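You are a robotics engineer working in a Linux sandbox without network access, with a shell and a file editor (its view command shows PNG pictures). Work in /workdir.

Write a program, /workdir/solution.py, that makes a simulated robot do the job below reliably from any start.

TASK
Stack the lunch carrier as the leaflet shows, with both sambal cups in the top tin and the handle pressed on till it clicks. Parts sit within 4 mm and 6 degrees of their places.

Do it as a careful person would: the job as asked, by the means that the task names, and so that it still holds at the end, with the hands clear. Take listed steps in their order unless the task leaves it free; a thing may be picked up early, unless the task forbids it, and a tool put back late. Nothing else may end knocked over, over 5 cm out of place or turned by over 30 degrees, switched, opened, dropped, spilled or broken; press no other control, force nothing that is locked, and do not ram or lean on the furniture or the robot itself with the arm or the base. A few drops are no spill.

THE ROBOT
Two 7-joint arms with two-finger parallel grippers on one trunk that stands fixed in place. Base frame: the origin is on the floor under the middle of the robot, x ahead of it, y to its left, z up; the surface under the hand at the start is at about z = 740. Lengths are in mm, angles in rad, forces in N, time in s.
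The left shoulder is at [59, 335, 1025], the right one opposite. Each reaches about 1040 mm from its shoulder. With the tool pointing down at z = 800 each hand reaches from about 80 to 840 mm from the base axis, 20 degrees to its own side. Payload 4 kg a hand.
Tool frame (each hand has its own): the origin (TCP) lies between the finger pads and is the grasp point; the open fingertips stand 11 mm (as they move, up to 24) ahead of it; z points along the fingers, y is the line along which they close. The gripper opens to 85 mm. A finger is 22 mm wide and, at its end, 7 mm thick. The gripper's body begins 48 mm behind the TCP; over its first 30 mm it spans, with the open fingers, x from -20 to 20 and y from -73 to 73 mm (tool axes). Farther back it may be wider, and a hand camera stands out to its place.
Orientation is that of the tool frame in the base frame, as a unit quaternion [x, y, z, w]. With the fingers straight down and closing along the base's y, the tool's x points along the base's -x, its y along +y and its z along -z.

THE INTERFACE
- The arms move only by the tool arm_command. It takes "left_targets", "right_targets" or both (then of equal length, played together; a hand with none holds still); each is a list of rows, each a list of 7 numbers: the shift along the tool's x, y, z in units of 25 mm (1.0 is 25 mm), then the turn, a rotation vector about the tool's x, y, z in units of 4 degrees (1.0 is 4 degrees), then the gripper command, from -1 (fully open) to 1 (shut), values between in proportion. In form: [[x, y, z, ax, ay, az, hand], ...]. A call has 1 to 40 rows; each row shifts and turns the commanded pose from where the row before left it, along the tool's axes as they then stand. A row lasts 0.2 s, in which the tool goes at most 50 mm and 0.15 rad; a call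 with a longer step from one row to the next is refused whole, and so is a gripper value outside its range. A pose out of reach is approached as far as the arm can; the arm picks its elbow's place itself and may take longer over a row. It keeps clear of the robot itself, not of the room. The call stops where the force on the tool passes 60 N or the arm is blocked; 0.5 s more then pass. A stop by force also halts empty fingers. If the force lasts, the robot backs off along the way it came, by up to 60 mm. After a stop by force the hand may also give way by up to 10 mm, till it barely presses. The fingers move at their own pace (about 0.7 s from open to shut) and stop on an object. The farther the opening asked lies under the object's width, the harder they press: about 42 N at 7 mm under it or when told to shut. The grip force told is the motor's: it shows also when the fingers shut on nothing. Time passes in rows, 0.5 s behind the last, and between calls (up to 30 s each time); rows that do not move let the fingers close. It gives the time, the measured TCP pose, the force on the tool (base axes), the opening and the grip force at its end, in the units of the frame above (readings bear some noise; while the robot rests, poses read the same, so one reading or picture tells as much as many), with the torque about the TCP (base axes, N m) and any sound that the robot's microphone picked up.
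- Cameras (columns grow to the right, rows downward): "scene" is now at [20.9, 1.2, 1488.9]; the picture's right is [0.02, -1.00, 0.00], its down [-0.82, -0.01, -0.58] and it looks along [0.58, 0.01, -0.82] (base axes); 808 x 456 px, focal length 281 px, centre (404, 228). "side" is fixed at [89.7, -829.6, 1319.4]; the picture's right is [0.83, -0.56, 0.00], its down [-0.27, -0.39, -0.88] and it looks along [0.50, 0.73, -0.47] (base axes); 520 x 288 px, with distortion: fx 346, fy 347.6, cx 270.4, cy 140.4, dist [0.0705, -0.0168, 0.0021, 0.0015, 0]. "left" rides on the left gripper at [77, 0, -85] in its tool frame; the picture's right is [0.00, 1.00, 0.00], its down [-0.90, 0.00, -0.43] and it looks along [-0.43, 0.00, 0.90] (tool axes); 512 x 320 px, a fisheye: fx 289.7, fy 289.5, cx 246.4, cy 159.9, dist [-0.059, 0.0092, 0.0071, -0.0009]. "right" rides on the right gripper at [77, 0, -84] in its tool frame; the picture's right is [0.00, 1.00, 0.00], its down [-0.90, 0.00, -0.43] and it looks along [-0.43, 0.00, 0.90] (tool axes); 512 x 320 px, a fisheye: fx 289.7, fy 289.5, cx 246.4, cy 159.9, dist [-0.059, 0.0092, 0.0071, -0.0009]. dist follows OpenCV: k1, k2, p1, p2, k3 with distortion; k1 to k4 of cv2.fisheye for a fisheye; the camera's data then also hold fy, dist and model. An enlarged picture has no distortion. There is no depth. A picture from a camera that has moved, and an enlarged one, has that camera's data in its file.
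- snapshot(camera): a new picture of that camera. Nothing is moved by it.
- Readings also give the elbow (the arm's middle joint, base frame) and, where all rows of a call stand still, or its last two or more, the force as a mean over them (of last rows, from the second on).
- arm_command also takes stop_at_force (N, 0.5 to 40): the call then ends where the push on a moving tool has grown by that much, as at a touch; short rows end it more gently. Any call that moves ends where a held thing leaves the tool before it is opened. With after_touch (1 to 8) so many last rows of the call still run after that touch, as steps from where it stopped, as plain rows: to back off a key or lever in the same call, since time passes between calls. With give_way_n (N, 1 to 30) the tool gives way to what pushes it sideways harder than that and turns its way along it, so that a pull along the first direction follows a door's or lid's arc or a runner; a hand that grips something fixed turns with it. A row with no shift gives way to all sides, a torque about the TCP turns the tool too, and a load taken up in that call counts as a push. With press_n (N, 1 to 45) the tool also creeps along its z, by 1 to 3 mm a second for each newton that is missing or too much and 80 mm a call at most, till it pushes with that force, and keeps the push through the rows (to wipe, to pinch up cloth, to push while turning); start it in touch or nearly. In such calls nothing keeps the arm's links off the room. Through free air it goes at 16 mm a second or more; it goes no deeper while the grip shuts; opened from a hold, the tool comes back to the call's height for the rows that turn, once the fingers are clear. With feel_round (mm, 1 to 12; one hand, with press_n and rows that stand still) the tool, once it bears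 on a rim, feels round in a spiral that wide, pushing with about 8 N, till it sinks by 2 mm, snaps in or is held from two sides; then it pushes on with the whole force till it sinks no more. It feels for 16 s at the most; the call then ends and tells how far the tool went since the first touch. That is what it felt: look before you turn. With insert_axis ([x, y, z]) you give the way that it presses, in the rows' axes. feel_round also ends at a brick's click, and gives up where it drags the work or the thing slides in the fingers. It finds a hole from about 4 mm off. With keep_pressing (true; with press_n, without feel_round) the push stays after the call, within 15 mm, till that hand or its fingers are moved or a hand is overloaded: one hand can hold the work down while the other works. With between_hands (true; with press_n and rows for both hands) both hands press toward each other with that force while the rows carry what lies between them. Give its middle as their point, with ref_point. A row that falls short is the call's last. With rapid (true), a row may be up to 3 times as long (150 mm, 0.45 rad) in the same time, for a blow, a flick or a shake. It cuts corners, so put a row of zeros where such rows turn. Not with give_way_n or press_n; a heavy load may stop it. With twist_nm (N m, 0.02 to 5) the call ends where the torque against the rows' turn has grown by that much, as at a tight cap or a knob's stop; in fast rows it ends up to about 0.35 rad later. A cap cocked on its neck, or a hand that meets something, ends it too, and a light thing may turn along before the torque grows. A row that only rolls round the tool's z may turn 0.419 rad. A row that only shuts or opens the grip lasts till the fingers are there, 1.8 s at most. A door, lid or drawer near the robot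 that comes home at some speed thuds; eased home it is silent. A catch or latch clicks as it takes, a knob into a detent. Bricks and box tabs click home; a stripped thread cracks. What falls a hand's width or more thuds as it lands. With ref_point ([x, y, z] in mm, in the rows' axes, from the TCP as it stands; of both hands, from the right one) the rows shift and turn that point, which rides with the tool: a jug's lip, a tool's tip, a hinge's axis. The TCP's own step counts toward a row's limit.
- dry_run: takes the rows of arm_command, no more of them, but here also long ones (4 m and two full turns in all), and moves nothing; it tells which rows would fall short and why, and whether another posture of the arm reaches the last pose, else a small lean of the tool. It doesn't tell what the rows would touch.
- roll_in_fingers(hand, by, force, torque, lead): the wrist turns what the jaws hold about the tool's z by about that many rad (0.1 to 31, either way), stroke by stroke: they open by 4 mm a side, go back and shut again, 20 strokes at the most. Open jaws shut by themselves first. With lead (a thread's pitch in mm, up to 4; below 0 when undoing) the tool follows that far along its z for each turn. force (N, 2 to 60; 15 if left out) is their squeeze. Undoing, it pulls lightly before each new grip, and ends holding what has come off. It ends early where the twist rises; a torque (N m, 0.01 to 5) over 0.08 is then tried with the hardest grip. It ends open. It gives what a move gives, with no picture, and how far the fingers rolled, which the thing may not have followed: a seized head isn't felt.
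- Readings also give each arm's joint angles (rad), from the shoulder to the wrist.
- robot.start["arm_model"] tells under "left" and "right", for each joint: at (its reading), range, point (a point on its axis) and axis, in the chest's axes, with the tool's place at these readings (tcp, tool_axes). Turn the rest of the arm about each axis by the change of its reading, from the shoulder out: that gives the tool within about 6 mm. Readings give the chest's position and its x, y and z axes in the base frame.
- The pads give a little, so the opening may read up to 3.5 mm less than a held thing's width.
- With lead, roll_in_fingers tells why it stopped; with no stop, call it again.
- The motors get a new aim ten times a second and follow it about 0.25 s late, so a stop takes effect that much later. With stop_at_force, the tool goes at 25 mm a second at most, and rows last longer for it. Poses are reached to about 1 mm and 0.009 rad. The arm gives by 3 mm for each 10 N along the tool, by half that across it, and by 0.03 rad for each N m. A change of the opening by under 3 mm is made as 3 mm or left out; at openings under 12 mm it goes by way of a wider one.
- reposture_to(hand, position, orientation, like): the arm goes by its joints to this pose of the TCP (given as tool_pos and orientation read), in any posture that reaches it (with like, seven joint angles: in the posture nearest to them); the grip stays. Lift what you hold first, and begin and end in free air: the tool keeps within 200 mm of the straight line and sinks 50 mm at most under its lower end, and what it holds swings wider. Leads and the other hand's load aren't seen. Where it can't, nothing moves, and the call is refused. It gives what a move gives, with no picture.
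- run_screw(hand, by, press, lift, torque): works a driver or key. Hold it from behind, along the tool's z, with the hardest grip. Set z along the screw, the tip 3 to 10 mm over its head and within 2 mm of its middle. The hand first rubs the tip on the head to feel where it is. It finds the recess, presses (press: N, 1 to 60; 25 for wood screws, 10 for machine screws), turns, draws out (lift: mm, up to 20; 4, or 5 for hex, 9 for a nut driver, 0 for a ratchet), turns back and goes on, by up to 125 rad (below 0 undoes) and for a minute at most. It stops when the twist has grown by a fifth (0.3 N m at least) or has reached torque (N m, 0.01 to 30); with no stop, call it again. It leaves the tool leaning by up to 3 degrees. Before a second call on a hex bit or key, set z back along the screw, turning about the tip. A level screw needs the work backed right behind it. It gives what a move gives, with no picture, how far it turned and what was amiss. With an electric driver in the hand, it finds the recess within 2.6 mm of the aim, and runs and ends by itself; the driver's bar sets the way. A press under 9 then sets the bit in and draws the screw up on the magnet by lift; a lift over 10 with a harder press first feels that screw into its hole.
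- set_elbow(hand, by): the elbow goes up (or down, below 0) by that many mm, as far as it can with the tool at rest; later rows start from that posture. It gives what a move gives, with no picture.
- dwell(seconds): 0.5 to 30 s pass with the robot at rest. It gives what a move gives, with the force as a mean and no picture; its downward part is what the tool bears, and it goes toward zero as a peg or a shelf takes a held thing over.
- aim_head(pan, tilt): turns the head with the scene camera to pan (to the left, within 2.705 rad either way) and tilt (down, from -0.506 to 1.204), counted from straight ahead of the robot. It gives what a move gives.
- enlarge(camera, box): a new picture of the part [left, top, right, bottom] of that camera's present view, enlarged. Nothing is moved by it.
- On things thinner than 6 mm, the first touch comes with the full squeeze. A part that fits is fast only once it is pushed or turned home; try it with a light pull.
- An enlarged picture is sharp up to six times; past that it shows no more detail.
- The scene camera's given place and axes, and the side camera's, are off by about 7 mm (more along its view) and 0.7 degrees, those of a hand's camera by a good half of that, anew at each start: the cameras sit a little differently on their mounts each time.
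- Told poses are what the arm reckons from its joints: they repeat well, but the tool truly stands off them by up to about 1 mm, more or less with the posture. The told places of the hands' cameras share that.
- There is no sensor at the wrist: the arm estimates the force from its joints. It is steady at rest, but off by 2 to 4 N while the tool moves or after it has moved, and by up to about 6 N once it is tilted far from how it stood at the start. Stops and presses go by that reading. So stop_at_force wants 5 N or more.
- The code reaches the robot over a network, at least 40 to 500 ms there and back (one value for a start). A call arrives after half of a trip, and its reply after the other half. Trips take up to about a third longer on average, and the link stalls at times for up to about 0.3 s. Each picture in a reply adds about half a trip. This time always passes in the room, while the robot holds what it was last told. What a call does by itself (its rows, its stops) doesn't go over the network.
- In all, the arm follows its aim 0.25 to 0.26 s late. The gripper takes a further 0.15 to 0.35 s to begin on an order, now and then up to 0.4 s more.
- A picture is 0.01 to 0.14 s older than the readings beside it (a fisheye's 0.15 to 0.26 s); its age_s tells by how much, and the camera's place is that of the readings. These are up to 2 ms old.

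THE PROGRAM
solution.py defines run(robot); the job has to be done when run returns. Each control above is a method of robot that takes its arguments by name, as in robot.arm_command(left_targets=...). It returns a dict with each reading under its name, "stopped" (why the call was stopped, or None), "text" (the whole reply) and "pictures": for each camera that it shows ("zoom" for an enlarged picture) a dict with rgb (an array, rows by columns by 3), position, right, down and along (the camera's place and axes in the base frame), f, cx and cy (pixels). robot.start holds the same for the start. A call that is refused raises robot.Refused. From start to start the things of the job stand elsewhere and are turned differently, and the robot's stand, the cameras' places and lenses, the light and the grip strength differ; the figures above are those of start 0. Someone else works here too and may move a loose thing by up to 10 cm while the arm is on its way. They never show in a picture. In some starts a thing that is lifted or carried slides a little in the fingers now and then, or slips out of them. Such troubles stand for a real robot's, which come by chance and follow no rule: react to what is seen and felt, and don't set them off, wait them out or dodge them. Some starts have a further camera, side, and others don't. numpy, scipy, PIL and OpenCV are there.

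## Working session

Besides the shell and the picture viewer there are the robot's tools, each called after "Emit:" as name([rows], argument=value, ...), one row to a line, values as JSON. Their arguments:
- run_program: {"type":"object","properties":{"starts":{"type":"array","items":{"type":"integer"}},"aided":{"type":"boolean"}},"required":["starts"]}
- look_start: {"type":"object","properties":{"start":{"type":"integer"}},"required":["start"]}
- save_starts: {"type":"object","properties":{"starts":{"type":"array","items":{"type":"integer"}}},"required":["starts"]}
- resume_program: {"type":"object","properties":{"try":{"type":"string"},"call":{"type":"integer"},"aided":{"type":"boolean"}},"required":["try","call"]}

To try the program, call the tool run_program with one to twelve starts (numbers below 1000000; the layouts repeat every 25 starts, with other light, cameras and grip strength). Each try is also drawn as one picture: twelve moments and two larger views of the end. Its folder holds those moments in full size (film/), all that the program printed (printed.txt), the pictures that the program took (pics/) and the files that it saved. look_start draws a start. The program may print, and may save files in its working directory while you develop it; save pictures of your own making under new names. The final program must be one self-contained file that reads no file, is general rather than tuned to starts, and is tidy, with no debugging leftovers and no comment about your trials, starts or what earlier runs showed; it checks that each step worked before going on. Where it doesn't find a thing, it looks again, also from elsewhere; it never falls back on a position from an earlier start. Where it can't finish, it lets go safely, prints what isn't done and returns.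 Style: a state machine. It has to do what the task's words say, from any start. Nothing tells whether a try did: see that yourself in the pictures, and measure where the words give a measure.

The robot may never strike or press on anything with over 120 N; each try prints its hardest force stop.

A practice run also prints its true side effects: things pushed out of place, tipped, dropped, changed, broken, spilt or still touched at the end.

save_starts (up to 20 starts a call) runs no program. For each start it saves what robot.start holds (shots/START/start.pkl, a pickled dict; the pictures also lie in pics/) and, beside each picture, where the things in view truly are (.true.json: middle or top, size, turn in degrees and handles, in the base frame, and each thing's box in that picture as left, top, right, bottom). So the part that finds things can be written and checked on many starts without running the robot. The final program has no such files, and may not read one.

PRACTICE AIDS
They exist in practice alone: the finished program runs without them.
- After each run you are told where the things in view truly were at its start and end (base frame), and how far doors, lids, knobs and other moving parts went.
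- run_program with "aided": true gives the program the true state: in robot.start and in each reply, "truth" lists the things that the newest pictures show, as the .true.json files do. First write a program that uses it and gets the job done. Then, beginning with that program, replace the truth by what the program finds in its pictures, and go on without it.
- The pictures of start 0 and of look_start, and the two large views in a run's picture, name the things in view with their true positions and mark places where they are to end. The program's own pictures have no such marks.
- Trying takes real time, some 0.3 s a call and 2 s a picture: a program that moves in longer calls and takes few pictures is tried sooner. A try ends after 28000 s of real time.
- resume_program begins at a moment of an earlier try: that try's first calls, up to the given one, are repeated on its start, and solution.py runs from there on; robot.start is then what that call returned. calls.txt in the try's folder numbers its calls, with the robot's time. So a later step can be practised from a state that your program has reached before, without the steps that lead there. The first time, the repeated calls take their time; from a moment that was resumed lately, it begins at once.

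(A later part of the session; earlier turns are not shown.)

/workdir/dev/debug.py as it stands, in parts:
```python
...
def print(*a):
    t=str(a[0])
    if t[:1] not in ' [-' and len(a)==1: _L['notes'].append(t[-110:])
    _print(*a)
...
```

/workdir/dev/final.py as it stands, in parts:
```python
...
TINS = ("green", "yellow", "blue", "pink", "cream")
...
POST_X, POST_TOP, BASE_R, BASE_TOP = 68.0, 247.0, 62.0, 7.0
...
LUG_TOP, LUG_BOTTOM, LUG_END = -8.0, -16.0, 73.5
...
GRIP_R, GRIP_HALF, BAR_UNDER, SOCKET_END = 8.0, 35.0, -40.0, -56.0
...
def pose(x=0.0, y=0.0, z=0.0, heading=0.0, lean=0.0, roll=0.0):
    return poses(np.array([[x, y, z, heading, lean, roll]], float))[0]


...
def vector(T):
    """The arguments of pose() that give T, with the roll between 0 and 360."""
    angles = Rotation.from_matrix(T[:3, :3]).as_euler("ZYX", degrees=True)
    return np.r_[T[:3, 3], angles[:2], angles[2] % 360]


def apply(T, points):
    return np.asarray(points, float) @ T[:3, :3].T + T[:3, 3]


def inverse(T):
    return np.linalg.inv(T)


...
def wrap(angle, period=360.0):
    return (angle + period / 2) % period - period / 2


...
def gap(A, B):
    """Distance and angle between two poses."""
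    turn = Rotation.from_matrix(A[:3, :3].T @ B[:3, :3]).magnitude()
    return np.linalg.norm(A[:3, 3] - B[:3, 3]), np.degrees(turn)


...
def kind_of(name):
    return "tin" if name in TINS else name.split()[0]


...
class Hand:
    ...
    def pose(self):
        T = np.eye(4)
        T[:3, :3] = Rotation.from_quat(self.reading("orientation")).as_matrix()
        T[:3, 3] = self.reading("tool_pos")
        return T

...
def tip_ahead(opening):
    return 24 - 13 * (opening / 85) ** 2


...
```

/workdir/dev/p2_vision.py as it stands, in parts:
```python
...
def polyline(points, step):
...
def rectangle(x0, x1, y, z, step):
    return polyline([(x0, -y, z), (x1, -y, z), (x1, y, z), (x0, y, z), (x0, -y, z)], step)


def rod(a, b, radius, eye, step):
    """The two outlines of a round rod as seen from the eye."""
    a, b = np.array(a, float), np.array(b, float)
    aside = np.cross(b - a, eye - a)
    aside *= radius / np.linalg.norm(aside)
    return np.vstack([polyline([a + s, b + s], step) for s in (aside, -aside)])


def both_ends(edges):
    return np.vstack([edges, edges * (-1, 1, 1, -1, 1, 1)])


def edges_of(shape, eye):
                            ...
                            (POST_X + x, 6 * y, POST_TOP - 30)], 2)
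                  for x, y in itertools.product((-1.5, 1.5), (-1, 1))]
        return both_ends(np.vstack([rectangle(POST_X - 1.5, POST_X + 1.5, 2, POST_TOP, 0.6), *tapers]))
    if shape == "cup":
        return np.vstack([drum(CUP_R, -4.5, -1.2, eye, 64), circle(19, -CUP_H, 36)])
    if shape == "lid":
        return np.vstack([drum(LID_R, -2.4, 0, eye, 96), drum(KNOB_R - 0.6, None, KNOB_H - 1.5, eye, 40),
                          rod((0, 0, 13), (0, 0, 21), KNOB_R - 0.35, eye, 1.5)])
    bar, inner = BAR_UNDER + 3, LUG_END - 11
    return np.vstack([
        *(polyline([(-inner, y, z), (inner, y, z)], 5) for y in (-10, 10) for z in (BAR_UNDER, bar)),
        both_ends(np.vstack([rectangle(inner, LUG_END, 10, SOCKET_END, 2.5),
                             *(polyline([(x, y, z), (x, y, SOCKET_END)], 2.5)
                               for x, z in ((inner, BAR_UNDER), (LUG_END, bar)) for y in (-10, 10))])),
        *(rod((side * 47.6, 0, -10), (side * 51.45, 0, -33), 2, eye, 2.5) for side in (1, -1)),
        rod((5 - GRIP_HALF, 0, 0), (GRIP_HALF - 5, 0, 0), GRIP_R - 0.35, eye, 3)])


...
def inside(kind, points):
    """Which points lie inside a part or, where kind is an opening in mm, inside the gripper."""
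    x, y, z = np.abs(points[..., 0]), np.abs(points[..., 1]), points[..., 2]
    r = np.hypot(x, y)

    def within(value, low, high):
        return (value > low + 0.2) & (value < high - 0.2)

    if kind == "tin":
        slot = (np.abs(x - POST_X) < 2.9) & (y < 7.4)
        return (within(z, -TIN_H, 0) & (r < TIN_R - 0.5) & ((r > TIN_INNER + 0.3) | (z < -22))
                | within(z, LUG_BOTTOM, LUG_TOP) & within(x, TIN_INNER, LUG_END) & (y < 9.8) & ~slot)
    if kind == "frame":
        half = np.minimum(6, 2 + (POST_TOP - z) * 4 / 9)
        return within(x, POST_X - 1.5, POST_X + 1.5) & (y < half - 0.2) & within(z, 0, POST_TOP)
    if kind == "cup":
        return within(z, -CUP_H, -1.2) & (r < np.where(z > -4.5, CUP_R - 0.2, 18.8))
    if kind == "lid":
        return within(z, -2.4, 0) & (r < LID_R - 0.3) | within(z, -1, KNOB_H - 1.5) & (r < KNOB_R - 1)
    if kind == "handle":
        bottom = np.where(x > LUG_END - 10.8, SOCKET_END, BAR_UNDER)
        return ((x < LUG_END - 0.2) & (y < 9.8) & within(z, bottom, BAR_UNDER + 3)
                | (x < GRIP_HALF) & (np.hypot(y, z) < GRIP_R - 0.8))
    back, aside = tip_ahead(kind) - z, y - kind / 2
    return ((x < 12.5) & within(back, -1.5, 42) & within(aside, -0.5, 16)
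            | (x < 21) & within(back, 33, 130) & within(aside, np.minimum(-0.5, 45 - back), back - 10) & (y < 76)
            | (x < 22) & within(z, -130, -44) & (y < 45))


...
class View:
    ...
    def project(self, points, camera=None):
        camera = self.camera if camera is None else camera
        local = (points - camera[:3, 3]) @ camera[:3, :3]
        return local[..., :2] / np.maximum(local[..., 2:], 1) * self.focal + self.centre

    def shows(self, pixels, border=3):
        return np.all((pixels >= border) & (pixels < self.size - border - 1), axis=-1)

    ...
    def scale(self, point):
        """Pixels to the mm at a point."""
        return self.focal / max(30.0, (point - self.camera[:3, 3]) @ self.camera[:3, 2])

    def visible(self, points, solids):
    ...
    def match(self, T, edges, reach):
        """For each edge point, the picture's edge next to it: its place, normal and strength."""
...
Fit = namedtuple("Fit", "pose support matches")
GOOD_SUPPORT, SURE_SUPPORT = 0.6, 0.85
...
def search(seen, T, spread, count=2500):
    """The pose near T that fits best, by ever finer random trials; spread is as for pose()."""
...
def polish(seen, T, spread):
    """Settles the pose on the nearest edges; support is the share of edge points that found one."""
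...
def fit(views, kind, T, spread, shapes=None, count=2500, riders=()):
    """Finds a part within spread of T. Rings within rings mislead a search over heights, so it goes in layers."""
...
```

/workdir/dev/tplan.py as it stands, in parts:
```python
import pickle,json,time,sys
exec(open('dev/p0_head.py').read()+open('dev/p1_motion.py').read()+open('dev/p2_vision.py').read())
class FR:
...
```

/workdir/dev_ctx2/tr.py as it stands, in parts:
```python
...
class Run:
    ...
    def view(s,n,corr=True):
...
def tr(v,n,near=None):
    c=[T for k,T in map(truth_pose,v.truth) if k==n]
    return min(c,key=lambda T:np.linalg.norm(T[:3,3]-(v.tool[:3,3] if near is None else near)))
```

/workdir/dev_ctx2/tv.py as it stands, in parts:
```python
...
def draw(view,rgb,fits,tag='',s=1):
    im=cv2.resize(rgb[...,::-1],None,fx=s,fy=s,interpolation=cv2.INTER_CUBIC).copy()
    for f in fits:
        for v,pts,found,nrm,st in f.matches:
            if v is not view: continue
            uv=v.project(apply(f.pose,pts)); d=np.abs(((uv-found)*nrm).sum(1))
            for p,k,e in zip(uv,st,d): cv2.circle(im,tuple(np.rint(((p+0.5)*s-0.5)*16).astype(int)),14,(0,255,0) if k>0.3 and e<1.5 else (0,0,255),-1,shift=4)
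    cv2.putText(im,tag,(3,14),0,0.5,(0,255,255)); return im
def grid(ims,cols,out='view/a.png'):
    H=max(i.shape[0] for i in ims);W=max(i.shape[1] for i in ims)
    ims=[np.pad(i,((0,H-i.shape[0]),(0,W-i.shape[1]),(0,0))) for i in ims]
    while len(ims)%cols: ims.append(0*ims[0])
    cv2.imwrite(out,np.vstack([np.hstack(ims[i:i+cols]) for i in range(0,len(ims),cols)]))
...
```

View /workdir/view/a.png

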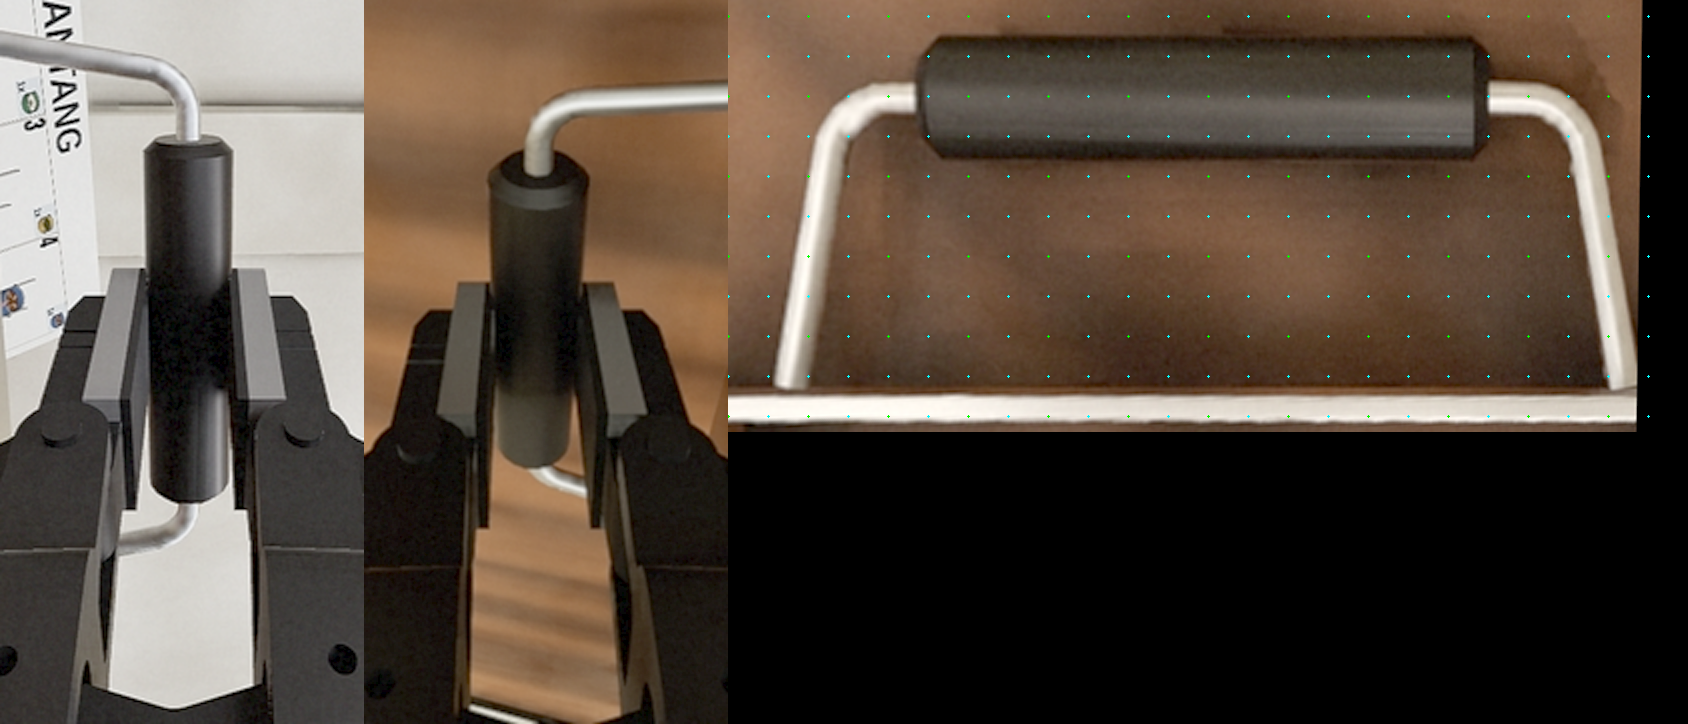

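```bash
cd /workdir && python3 - <<'E'
p='dev/p2_vision.py'; s=open(p).read()
s=s.replace('''def both_ends(edges):''','''def grip_end(side, eye):
    """The outline of one of the bevelled ends of the handle's grip, but for its middle, where the wire is."""
    ahead = (side * eye[0] - GRIP_HALF) / np.hypot(*eye[1:])
    x, radius = (GRIP_HALF, 5.5) if abs(ahead) < 0.93 else (GRIP_HALF - 2, GRIP_R - 0.35)
    a = np.arctan2(eye[2], eye[1]) + np.pi * (ahead > 0) + np.radians(np.r_[-55:-19:5, 20:56:5])
    return np.c_[np.full(len(a), side * x), radius * np.cos(a), radius * np.sin(a), 0 * a, -np.sin(a), np.cos(a)]


def both_ends(edges):''')
s=s.replace('''    bar, inner = BAR_UNDER + 3, LUG_END - 11
    return np.vstack([''','''    bar, inner = BAR_UNDER + 3, LUG_END - 11
    wire = np.array([(37.5, 0, 0), (40, 0, 0), (43.5, 0, -0.8), (46, 0, -3), (47, 0, -6), (51.45, 0, -33)])
    return np.vstack([''')
s=s.replace('''        *(rod((side * 47.6, 0, -10), (side * 51.45, 0, -33), 2, eye, 2.5) for side in (1, -1)),
''','''        *(rod(a, b, 1.95, eye, 2.5 if b[2] < -10 else 0.7)
          for side in (1, -1) for a, b in itertools.pairwise(wire * (side, 1, 1))),
        grip_end(1, eye), grip_end(-1, eye),
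''')
s=s.replace("| (x < GRIP_HALF) & (np.hypot(y, z) < GRIP_R - 0.8))","| (x < GRIP_HALF - 0.3) & (np.hypot(y, z) < np.minimum(GRIP_R - 0.8, GRIP_HALF + 5 - x)))")
open(p,'w').write(s)
E
cat > dev/t8.py <<'E'
exec(open('dev/tr.py').read())
PLAY=(18,18,3,18,1.5,18)
def mh(views,kind,P):
    best=Fit(P,0,[])
    for spread in (2,4,10,18):
        f=fit(views,kind,P,np.minimum(spread,PLAY))
        if f.support>best.support+0.03: best=f
        if best.support>SURE_SUPPORT: break
    return best
rng=np.random.default_rng(0); ims=[]
for d,held in (('012_start16',((275,),(278,279),(285,),(299,300),(312,313))),('011_start21',((248,),(250,251),(257,),(303,304),(362,))),('011_start0',((314,),(316,317),(324,))),('011_start19',((335,),(369,370),(375,)))):
    R=Run('runs/'+d)
    for ns in held:
        if ns[0] not in R.z: continue
        vs=[R.view(n) for n in ns]; T=tr(vs[0],'handle'); out=f'{ns}'
        near=np.sign(apply(inverse(T),vs[0].camera[:3,3])[0])
        for P in (T,T@pose(0,-3*near,0,3),T@pose(0,3*near,0,-3),T@pose(4,3,0,5,0,5)):
            f=mh(vs,'handle',P); e=wrap(vector(inverse(T)@f.pose)); out+=f' | {f.support:.2f} y{e[1]:.1f} h{e[3]:.1f}'
        if len(ns)==2 and len(ims)<3: ims.append(draw(vs[0],vs[0].rgb,[f],'',2)[150:900])
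        print(out,flush=True)
grid([i[:,(500 if k==0 else 0):][:,:524] for k,i in enumerate(ims)],3)
E
python3 dev/t8.py
```

```text
(275,) | 0.84 y-2.5 h0.1 | 0.82 y-4.2 h3.4 | 0.84 y-2.4 h0.1 | 0.86 y-2.7 h0.9
(278, 279) | 0.86 y-1.3 h0.5 | 0.87 y-3.6 h3.7 | 0.88 y-3.4 h3.6 | 0.88 y-3.4 h3.6
(285,) | 0.82 y-0.5 h0.2 | 0.81 y-5.2 h4.5 | 0.84 y-0.3 h-0.0 | 0.74 y-1.6 h2.7
(299, 300) | 0.81 y0.5 h-0.1 | 0.81 y-3.0 h4.0 | 0.80 y0.7 h-0.3 | 0.81 y-1.9 h4.2
(312, 313) | 0.84 y-1.3 h0.3 | 0.84 y-1.4 h0.4 | 0.84 y-1.0 h0.0 | 0.85 y-3.1 h2.1
(248,) | 0.88 y-2.3 h-1.0 | 0.89 y-2.4 h-1.1 | 0.89 y-2.5 h-1.2 | 0.85 y-2.2 h-0.4
(250, 251) | 0.87 y-0.6 h-0.6 | 0.85 y-1.1 h-0.6 | 0.87 y-0.8 h-0.8 | 0.86 y-1.1 h-0.6
(257,) | 0.83 y0.3 h-1.0 | 0.83 y0.3 h2.3 | 0.84 y0.2 h-1.1 | 0.83 y0.4 h2.5
(303, 304) | 0.87 y0.3 h-0.9 | 0.86 y0.4 h-0.8 | 0.87 y0.3 h-0.9 | 0.85 y-0.1 h-0.8
(362,) | 0.86 y0.9 h-0.6 | 0.87 y1.0 h-0.6 | 0.83 y0.8 h-0.7 | 0.85 y0.7 h1.7
(314,) | 0.74 y-2.0 h-0.1 | 0.80 y-3.0 h1.3 | 0.80 y-3.0 h1.2 | 0.80 y-3.0 h1.3
(316, 317) | 0.83 y-1.1 h-0.2 | 0.83 y-1.2 h-0.2 | 0.84 y-0.9 h-0.3 | 0.84 y-2.1 h-0.1
(324,) | 0.87 y-0.2 h0.1 | 0.88 y-1.3 h1.1 | 0.89 y0.6 h-0.7 | 0.89 y-0.2 h0.1
(335,) | 0.84 y-0.8 h0.1 | 0.82 y-0.8 h0.1 | 0.85 y-0.9 h-0.0 | 0.83 y-0.9 h-0.0
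(369, 370) | 0.88 y-0.4 h-0.4 | 0.88 y-0.2 h-0.4 | 0.88 y-0.3 h-0.5 | 0.88 y-0.3 h-0.4
(375,) | 0.87 y0.6 h-0.8 | 0.89 y0.7 h-0.8 | 0.87 y0.6 h-0.9 | 0.87 y0.6 h-0.9
```

View /workdir/view/a.png

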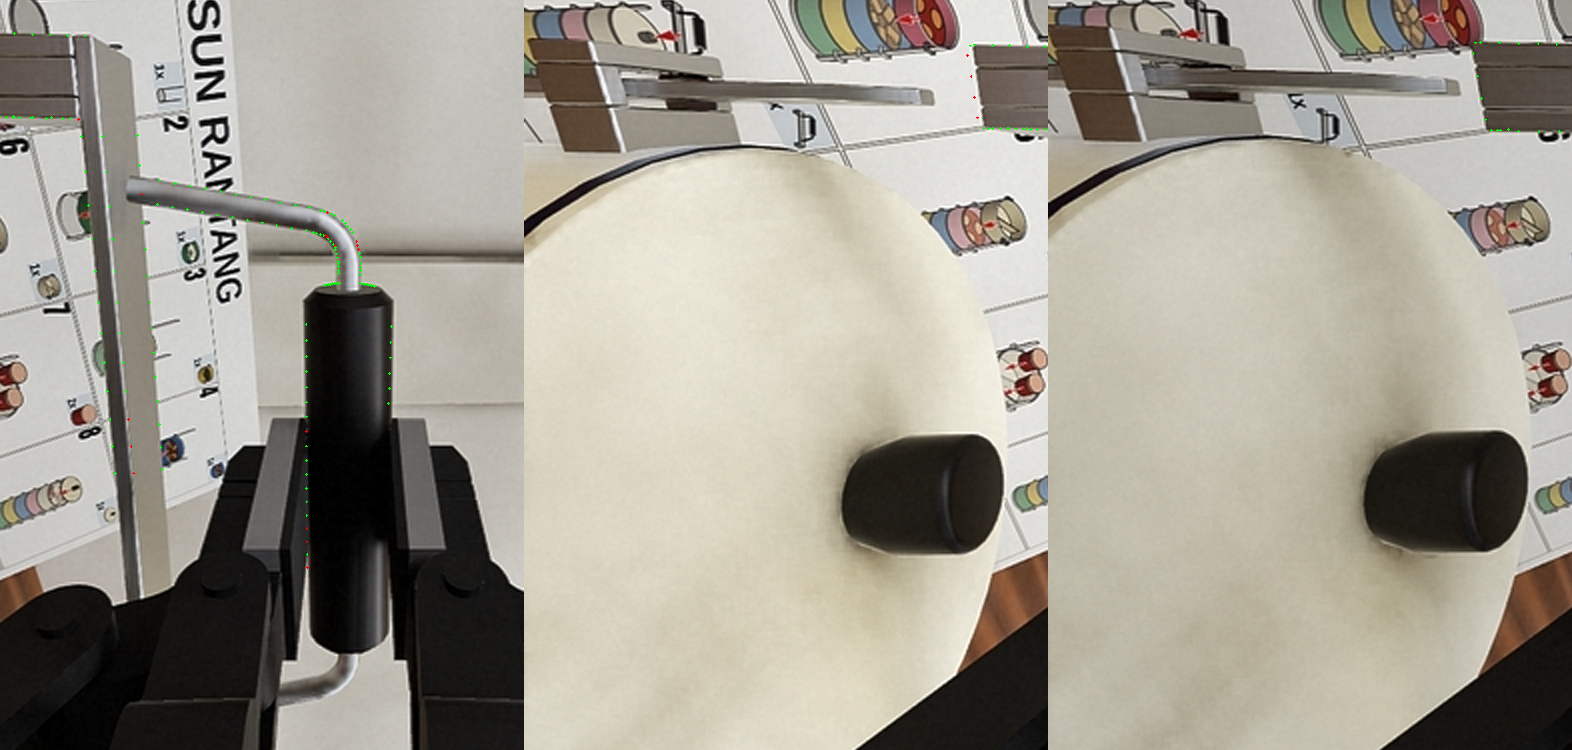

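```bash
cd /workdir && python3 - <<'E'
p='dev/p2_vision.py'; s=open(p).read()
a='''    back, aside = tip_ahead(kind) - z, y - kind / 2
'''
s=s.replace(a,a+'''    inward = np.minimum(-0.5, np.maximum(45 - back, 7.5 - kind / 2))
''')
s=s.replace("within(aside, np.minimum(-0.5, 45 - back), back - 10)","within(aside, inward, back - 10)")
open(p,'w').write(s)
E
sed -i 's/^grid.*/grid([i[:,500:] for i in ims[:3]],3)/' dev/t8.py; python3 dev/t8.py
```

```text
(275,) | 0.86 y-1.7 h-0.6 | 0.86 y-1.7 h-0.7 | 0.87 y-1.7 h-0.8 | 0.87 y-1.7 h-0.7
(278, 279) | 0.83 y-0.2 h0.3 | 0.86 y-0.8 h0.1 | 0.86 y-0.8 h0.1 | 0.88 y-0.8 h-0.0
(285,) | 0.80 y-0.5 h0.6 | 0.78 y-1.3 h0.1 | 0.80 y-0.5 h0.5 | 0.82 y-0.5 h0.6
(299, 300) | 0.82 y-0.1 h0.7 | 0.81 y-0.2 h0.8 | 0.81 y-0.1 h0.7 | 0.83 y-0.8 h0.5
(312, 313) | 0.81 y-1.7 h0.8 | 0.83 y-1.7 h0.9 | 0.83 y-1.6 h0.9 | 0.83 y-1.4 h0.6
(248,) | 0.83 y-1.2 h-0.2 | 0.82 y-1.2 h-0.3 | 0.82 y-1.2 h-0.4 | 0.81 y-1.8 h0.4
(250, 251) | 0.86 y-0.4 h-0.4 | 0.86 y-0.4 h-0.4 | 0.84 y-0.6 h-0.4 | 0.86 y-0.4 h-0.4
(257,) | 0.83 y0.4 h-0.8 | 0.80 y0.5 h-0.9 | 0.81 y0.5 h-0.9 | 0.82 y0.4 h-0.8
(303, 304) | 0.86 y0.7 h-0.6 | 0.85 y0.7 h-0.6 | 0.86 y0.7 h-0.6 | 0.82 y0.4 h-0.5
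(362,) | 0.85 y1.2 h-0.4 | 0.85 y1.2 h-0.4 | 0.84 y1.2 h-0.4 | 0.82 y1.0 h-0.4
(314,) | 0.76 y-1.7 h-0.4 | 0.76 y-1.7 h-0.4 | 0.77 y-1.7 h-0.4 | 0.77 y-1.7 h-0.4
(316, 317) | 0.81 y-1.1 h-0.2 | 0.80 y-1.2 h-0.1 | 0.81 y-1.1 h-0.2 | 0.82 y-1.1 h-0.2
(324,) | 0.83 y-0.6 h0.3 | 0.84 y-0.6 h0.2 | 0.84 y-0.4 h0.3 | 0.85 y-0.4 h0.3
(335,) | 0.85 y-0.5 h0.4 | 0.85 y-0.5 h0.4 | 0.85 y-0.5 h0.4 | 0.83 y-0.5 h0.4
(369, 370) | 0.85 y-0.3 h-0.5 | 0.85 y-0.3 h-0.5 | 0.85 y-0.4 h-0.5 | 0.85 y-0.3 h-0.5
(375,) | 0.87 y0.5 h-1.0 | 0.87 y0.5 h-1.0 | 0.88 y0.4 h-1.0 | 0.86 y0.5 h-1.1
```

```bash
cd /workdir && cat > dev/t17.py <<'E'
exec(open('dev/tr.py').read())
ims=[]
R=Run('runs/012_start3'); v=R.view(272); T=tr(v,'lid'); F=tr(v,'frame'); v.solids+=[('frame',F)]; print([t for t in v.truth if 'lid' in t['name']], apply(inverse(T),v.camera[:3,3]))
for sp in ((3,3,3,0,1,1),(10,10,14,0,8,8)):
    f=fit([v],'lid',T,sp); print(f.support,wrap(vector(inverse(T)@f.pose)).round(1)); ims.append(draw(v,v.rgb,[f],'',1.6))
grid(ims,2)
E
python3 dev/t17.py
```

```text
[{'name': 'lunch carrier lid', 'centre': [640.0, 53.0, 968.0], 'size': [122.0, 122.0, 32.0], 'yaw': -174.0, 'tilt': 0, 'foot_top_z': [952.0, 984.0]}] [ 95.90273935   8.03664461 158.42586   ]
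0.6746031746031746 [ 1.2 -1.  -0.8  0.  -0.1 -0.1]
0.68 [ 1.2 -1.  -0.8 -0.  -0.  -0.2]
```

View /workdir/view/a.png

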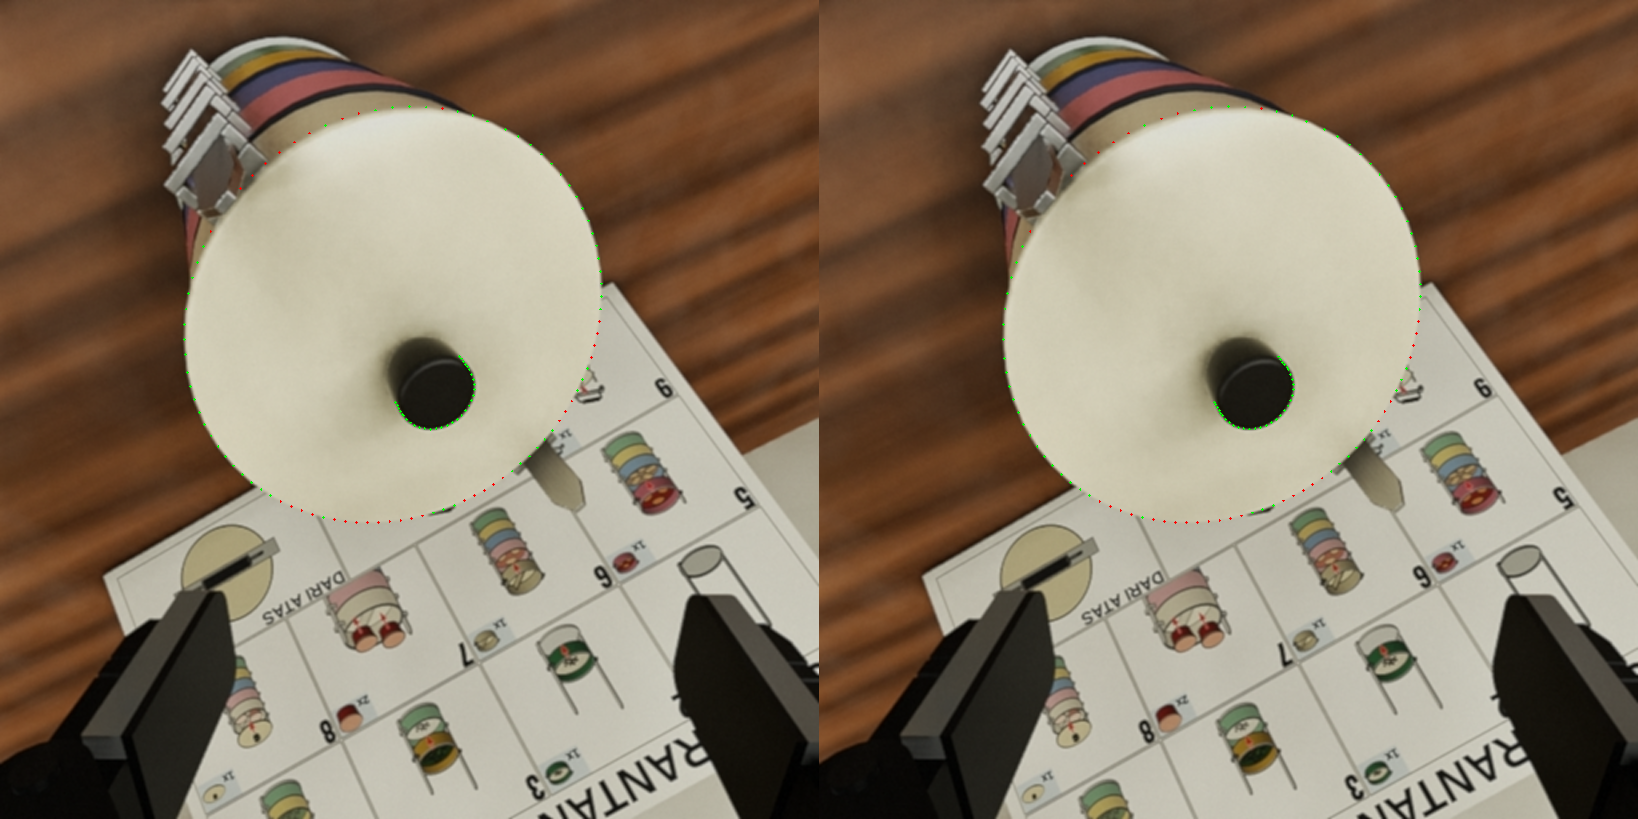

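```bash
cd /workdir && cat > dev/stats.py <<'E'
import sys,re,glob,collections,numpy as np
S=collections.defaultdict(list); E=collections.defaultdict(list)
for f in sorted(g for a in sys.argv[1:] for g in glob.glob(f'runs/{a}*/printed.txt')):
    cur={}; st=None
    def flush():
        for k,(s,e) in cur.items(): S[(st,)+k].append(s); E[(st,)+k].append(e)
        cur.clear()
    for l in open(f):
        m=re.match(r'\[\d+s #\d+\] (.*) (\w+)$',l)
        if m: flush(); st=m[2]+':'+{'cup':'cup','lid':'lid','han':'handle','gre':'green'}.get(m[1][:3],'tin'); continue
        m=re.search(r'fit#(\d+) (\w+) s([\d.]+) sup ([\d.]+) d \[(.*?)\]( err \[(.*?)\] (.*))?',l)
        if m:
            k=(m[2]+('tips' if m[2]=='frame' and (m[3]=='3' or st.endswith('handle')) else '')+('top' if st.startswith(('align','inspect')) and m[2]=='tin' and m[3] in '45' and st[-3:]=='tin' and not (st.startswith('align') and m[3]=='4' and ('tin',) in cur and 0) else ''),)
            e=np.hypot(*list(map(float,m[7].split()))[:2]) if m[7] else 0
            if k not in cur or float(m[4])>cur[k][0]: cur[k]=(float(m[4]),e)
    flush()
for k in sorted(S): s=np.sort(S[k]); print(*k,len(s),'low',s[:4],'med',np.median(s).round(2),'| err med',np.median(E[k]).round(1),'top',np.sort(E[k])[-2:].round(1))
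E
python3 dev/stats.py 012
```

```text
align:cup cup 12 low [0.85 0.85 0.86 0.88] med 0.9 | err med 1.2 top [2.  2.7]
align:cup tin 12 low [0.81 0.83 0.86 0.87] med 0.92 | err med 0.9 top [1.8 1.8]
align:green frame 8 low [0.57 0.58 0.68 0.68] med 0.7 | err med 1.1 top [1.7 1.8]
align:green frametips 6 low [0.6  0.6  0.63 0.63] med 0.63 | err med 0.9 top [1.1 1.9]
align:green tin 8 low [0.93 0.93 0.94 0.95] med 0.95 | err med 0.7 top [1.2 1.6]
align:handle frametips 10 low [0.57 0.63 0.64 0.67] med 0.7 | err med 1.2 top [2.  2.4]
align:handle handle 10 low [0.87 0.87 0.88 0.89] med 0.92 | err med 1.9 top [3.1 3.5]
align:handle lid 10 low [0.61 0.69 0.72 0.74] med 0.76 | err med 0.8 top [2.1 2.3]
align:lid lid 7 low [0.67 0.71 0.8  0.82] med 0.82 | err med 0.9 top [1.1 1.1]
align:lid tin 7 low [0.63 0.65 0.84 0.9 ] med 0.9 | err med 0.9 top [1.5 1.7]
align:tin frametips 25 low [0.59 0.6  0.61 0.61] med 0.65 | err med 1.0 top [2.9 3.2]
align:tin tin 25 low [0.82 0.83 0.85 0.89] med 0.95 | err med 1.0 top [2.  2.3]
align:tin tintop 25 low [0.87 0.88 0.89 0.9 ] med 0.95 | err med 1.1 top [2.1 2.5]
calibrate:green tin 12 low [0.98 0.98 0.99 0.99] med 1.0 | err med 3.4 top [5.6 7.6]
inspect:cup cup 12 low [0.88 0.91 0.92 0.97] med 0.98 | err med 0.8 top [1.8 2. ]
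inspect:cup frametips 12 low [0.61 0.64 0.65 0.7 ] med 0.74 | err med 0.7 top [1.6 1.9]
inspect:cup tin 12 low [0.93 0.93 0.94 0.94] med 0.97 | err med 0.9 top [1.1 1.1]
inspect:green frametips 6 low [0.59 0.67 0.71 0.76] med 0.74 | err med 1.2 top [1.6 2.4]
inspect:green tin 6 low [0.92 0.96 0.98 0.98] med 0.98 | err med 1.0 top [1.2 2.1]
inspect:handle handle 6 low [0.8  0.85 0.86 0.86] med 0.86 | err med 1.2 top [1.7 1.8]
inspect:lid frametips 7 low [0.67 0.69 0.7  0.7 ] med 0.7 | err med 0.8 top [1.1 1.2]
inspect:lid lid 7 low [0.86 0.86 0.95 0.96] med 0.96 | err med 0.8 top [1.5 1.7]
inspect:tin frametips 24 low [0.49 0.54 0.55 0.6 ] med 0.71 | err med 0.8 top [1.6 2. ]
inspect:tin tin 24 low [0.88 0.91 0.93 0.93] med 0.95 | err med 0.9 top [1.5 2. ]
inspect:tin tintop 24 low [0.89 0.91 0.92 0.92] med 0.96 | err med 0.9 top [1.7 2.1]
look:cup cup 15 low [0.99 0.99 1.   1.  ] med 1.0 | err med 0.9 top [1.  1.4]
look:green tin 7 low [0.91 0.92 0.94 0.97] med 0.97 | err med 0.9 top [1.  1.1]
look:handle handle 8 low [0.88 0.9  0.9  0.93] med 0.94 | err med 0.7 top [1.4 1.4]
look:lid lid 7 low [0.88 1.   1.   1.  ] med 1.0 | err med 0.9 top [1.  1.3]
look:tin tin 26 low [0.91 0.92 0.94 0.94] med 0.96 | err med 0.7 top [2. 2.]
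measure:green frame 9 low [0.34 0.81 0.83 0.83] med 0.84 | err med 1.1 top [ 1.7 87.4]
measure:green frametips 8 low [0.54 0.6  0.63 0.63] med 0.66 | err med 1.1 top [1.4 1.7]
set_down:cup cup 2 low [0.97 0.98] med 0.98 | err med 1.3 top [1.3 1.3]
set_down:green tin 1 low [0.97] med 0.97 | err med 0.9 top [0.9]
set_down:handle handle 1 low [0.87] med 0.87 | err med 0.7 top [0.7]
set_down:tin tin 1 low [0.99] med 0.99 | err med 0.9 top [0.9]
take:cup cup 14 low [0.9  0.91 0.93 0.93] med 0.95 | err med 0.9 top [2.  2.2]
take:green tin 7 low [0.93 0.94 0.95 0.97] med 0.97 | err med 0.9 top [1.  1.7]
take:handle handle 7 low [0.86 0.87 0.92 0.93] med 0.93 | err med 0.8 top [1.  1.2]
take:lid lid 7 low [0.86 0.97 0.98 0.99] med 0.99 | err med 0.9 top [1.1 2. ]
take:tin tin 25 low [0.85 0.91 0.91 0.92] med 0.95 | err med 0.7 top [1.8 2.5]
thread:green tin 6 low [0.93 0.93 0.94 0.95] med 0.94 | err med 0.9 top [1.1 1.9]
thread:handle handle 10 low [0.86 0.86 0.88 0.89] med 0.92 | err med 1.7 top [2.6 3.3]
thread:tin tin 25 low [0.9  0.9  0.91 0.91] med 0.94 | err med 0.7 top [1.8 2. ]
```

```bash
cd /workdir && grep -h -B2 -E "frame s3 sup 0.(4|5)" runs/012_start*/printed.txt | grep -E "^\[|frame s3" | cut -c1-110 | head -12; grep -c . /dev/null; grep -l -E "frame s3 sup 0.49" runs/012_start*/printed.txt; cat > dev/t17.py <<'E'
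exec(open('dev/tr.py').read())
ims=[]
def show(d,n,more=()):
    R=Run('runs/'+d); v=R.view(n); F=tr(v,'frame')
    v.solids+=[(kind_of(k),T) for k,T in map(truth_pose,v.truth) if k in TINS+('lid','handle') and T[2,3]>790]
    f=fit([v],'frame',F,(3,3,0,2,0,0),['tips'],1200); print(d,n,f.support,v.scale(apply(F,[0,0,247])))
    im=draw(v,v.rgb,[f],'',4)
    for tip in apply(f.pose,[(68,0,237),(-68,0,237)]):
        if v.shows(v.project(tip)):
            x,y=(v.project(tip)*4).astype(int); ims.append(np.pad(im,((200,200),(200,200),(0,0)))[y:y+400,x:x+400])
show('012_start3',43); show('012_start3',75); show('012_start16',279); show('012_start3',272); show('012_start7',38);show('012_start10',38)
grid(ims,4)
E
python3 dev/t17.py
```

```text
[190s #78] yellow inspect
      fit#80 frame s3 sup 0.55 d [-0.   0.9  0.   0.5  0.   0. ] err [-0.5 -0.5  0.5] 0.0
[109s #41] green measure
      fit#43 frame s3 sup 0.54 d [ 0.   0.1  0.  -0.   0.   0. ] err [-1.1  0.5  0.5] -0.6
[228s #87] green inspect
      fit#89 frame s3 sup 0.59 d [-0.3 -0.7  0.  -0.1  0.   0. ] err [0.6 0.9 0.5] -0.3
[286s #114] yellow inspect
      fit#116 frame s3 sup 0.49 d [-0.1 -0.3  0.  -0.4  0.   0. ] err [0.3 0.5 0.5] -0.1
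[403s #172] pink inspect
      fit#174 frame s3 sup 0.54 d [ 0.1 -0.   0.  -0.5  0.   0. ] err [0.5 0.7 0.5] -0.2
      fit#66 frame s3 sup 0.59 d [ 0.2 -0.1  0.   0.   0.   0. ] err [-0.9 -1.1  0.5] 0.5
0
runs/012_start3/printed.txt
012_start3 43 0.5503355704697986 2.5522693515876576
012_start3 75 0.5972222222222222 4.422295945357216
012_start16 279 0.9285714285714286 4.228507219485262
012_start3 272 0.6933333333333334 2.4314716231541Traceback (most recent call last):
  File "/workdir/dev/t17.py", line 11, in <module>
    show('012_start3',43); show('012_start3',75); show('012_start16',279); show('012_start3',272); show('012_start7',38);show('012_start10',38)
                                                                                                   ~~~~^^^^^^^^^^^^^^^^^
  File "/workdir/dev/t17.py", line 4, in show
    R=Run('runs/'+d); v=R.view(n); F=tr(v,'frame')
                        ~~~~~~^^^
  File "<string>", line 11, in view
KeyError: 'zoom'
```

View /workdir/view/a.png

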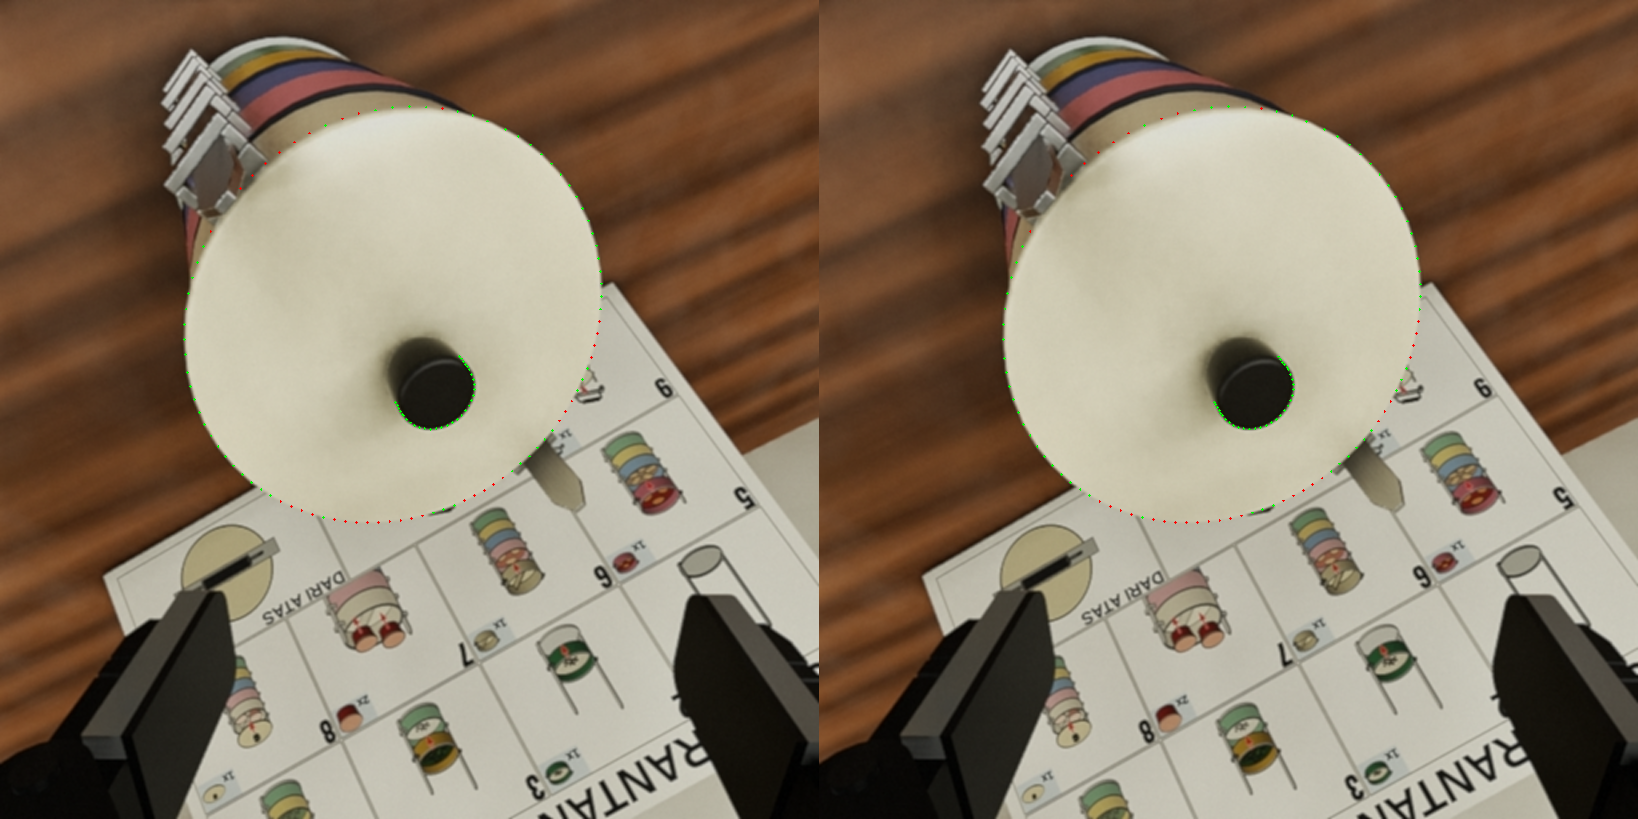

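```bash
cd /workdir && sed -i "s/; show('012_start7',38);show('012_start10',38)/; show('012_start3',116)/" dev/t17.py && python3 dev/t17.py
```

```text
012_start3 43 0.5503355704697986 2.5522693515876576
012_start3 75 0.5972222222222222 4.422295945357216
012_start16 279 0.9285714285714286 4.228507219485262
012_start3 272 0.6933333333333334 2.4314716231541
012_start3 116 0.4966442953020134 2.4863879747260684
```

View /workdir/view/a.png

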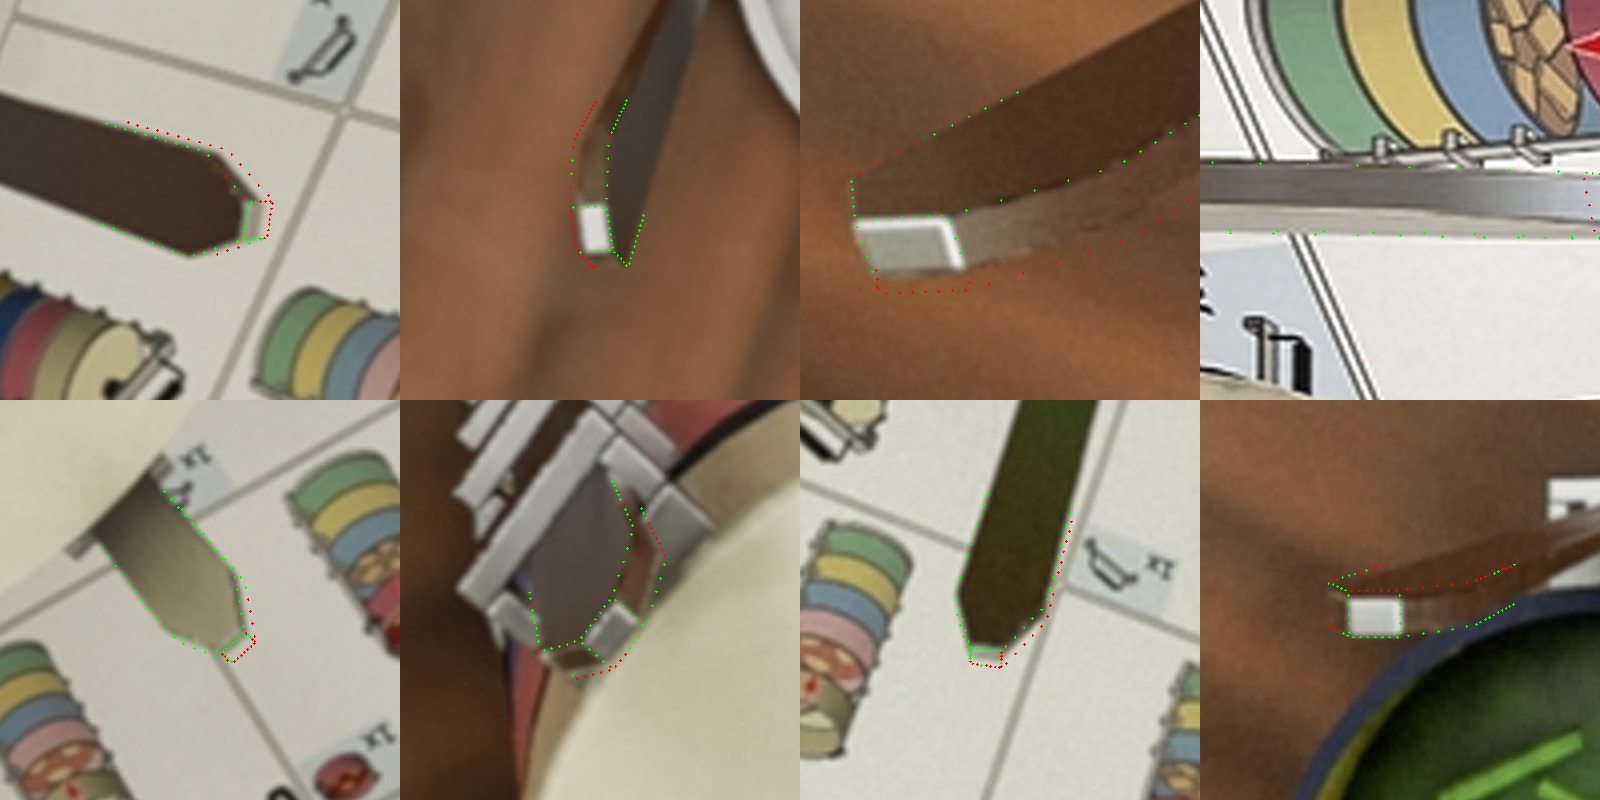

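```bash
cd /workdir && cat > dev/t18.py <<'E'
exec(open('dev/tr.py').read())
D=[]
for d in ('012_start3','012_start7','012_start16','012_start21'):
    R=Run('runs/'+d); k=0
    for l in open(R.d+'/printed.txt'):
        m=re.search(r'fit#(\d+) frame s3 ',l)
        if m:
            k+=1
            if k%2 and k>3: continue
            v=R.view(int(m[1])); F=tr(v,'frame')
            v.solids+=[(kind_of(k),T) for k,T in map(truth_pose,v.truth) if k in TINS+('lid','handle') and T[2,3]>790 and (T[2,3]<990 or gap(T,v.tool)[0]<150)]
            f=fit([v],'frame',F,(3,3,0,1,0,0),['tips'],1200); v.edges={0:None}; v.rgb=None; D.append((v,f.pose))
print(len(D))
def model(t0,t1,w0,w1,L,X,X0):
    X0+=X
    tap=[polyline([(X0+x*t0/2,w0*y,POST_TOP),(X+x*t1/2,w1*y,POST_TOP-L),(X+x*t1/2,w1*y,POST_TOP-30)],2) for x,y in itertools.product((-1,1),(-1,1))]
    return both_ends(np.vstack([rectangle(X0-t0/2,X0+t0/2,w0,POST_TOP,0.6),*tap]))
base=model(3,3,2,6,9,68,0); VIS=[v.visible(apply(F,base[:,:3]),[('frame',F)]) for v,F in D]
from scipy.spatial import cKDTree
tree=cKDTree(base[:,:3])
def ev(p,update=False):
    E=model(*p); idx=tree.query(E[:,:3])[1]; out=[]
    for i,(v,F) in enumerate(D):
        f=polish([(v,E[VIS[i][idx]])],F,(1,1,1,.5,0,0)); out.append(f.support)
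        if update: D[i]=(v,f.pose)
    return np.mean(out),np.min(out)
p=[2.2,2.6,2,6,9,68,0]; best=ev(p,True); print('old',ev([3,3,2,6,9,68,0]),'start',best)
for rnd in range(2):
    for i,st in enumerate((.2,.2,.15,.2,.7,.2,.2)):
        for sg in (1,-1):
            while True:
                q=list(p); q[i]+=sg*st; r=ev(q)
                if r[0]>best[0]+.002: p,best=q,r
                else: break
    best=ev(p,True); print(np.round(p,2),best,flush=True)
E
python3 dev/t18.py
```

```text
37
old (np.float64(0.760555906137409), np.float64(0.5492957746478874)) start (np.float64(0.8893708331021536), np.float64(0.4492753623188406))
[ 2.2  2.2  2.   6.   9.  68.   0. ] (np.float64(0.91366884530661), np.float64(0.43478260869565216))
[ 2.2   2.    2.15  6.    9.   67.8   0.  ] (np.float64(0.9215059232195127), np.float64(0.43478260869565216))
```

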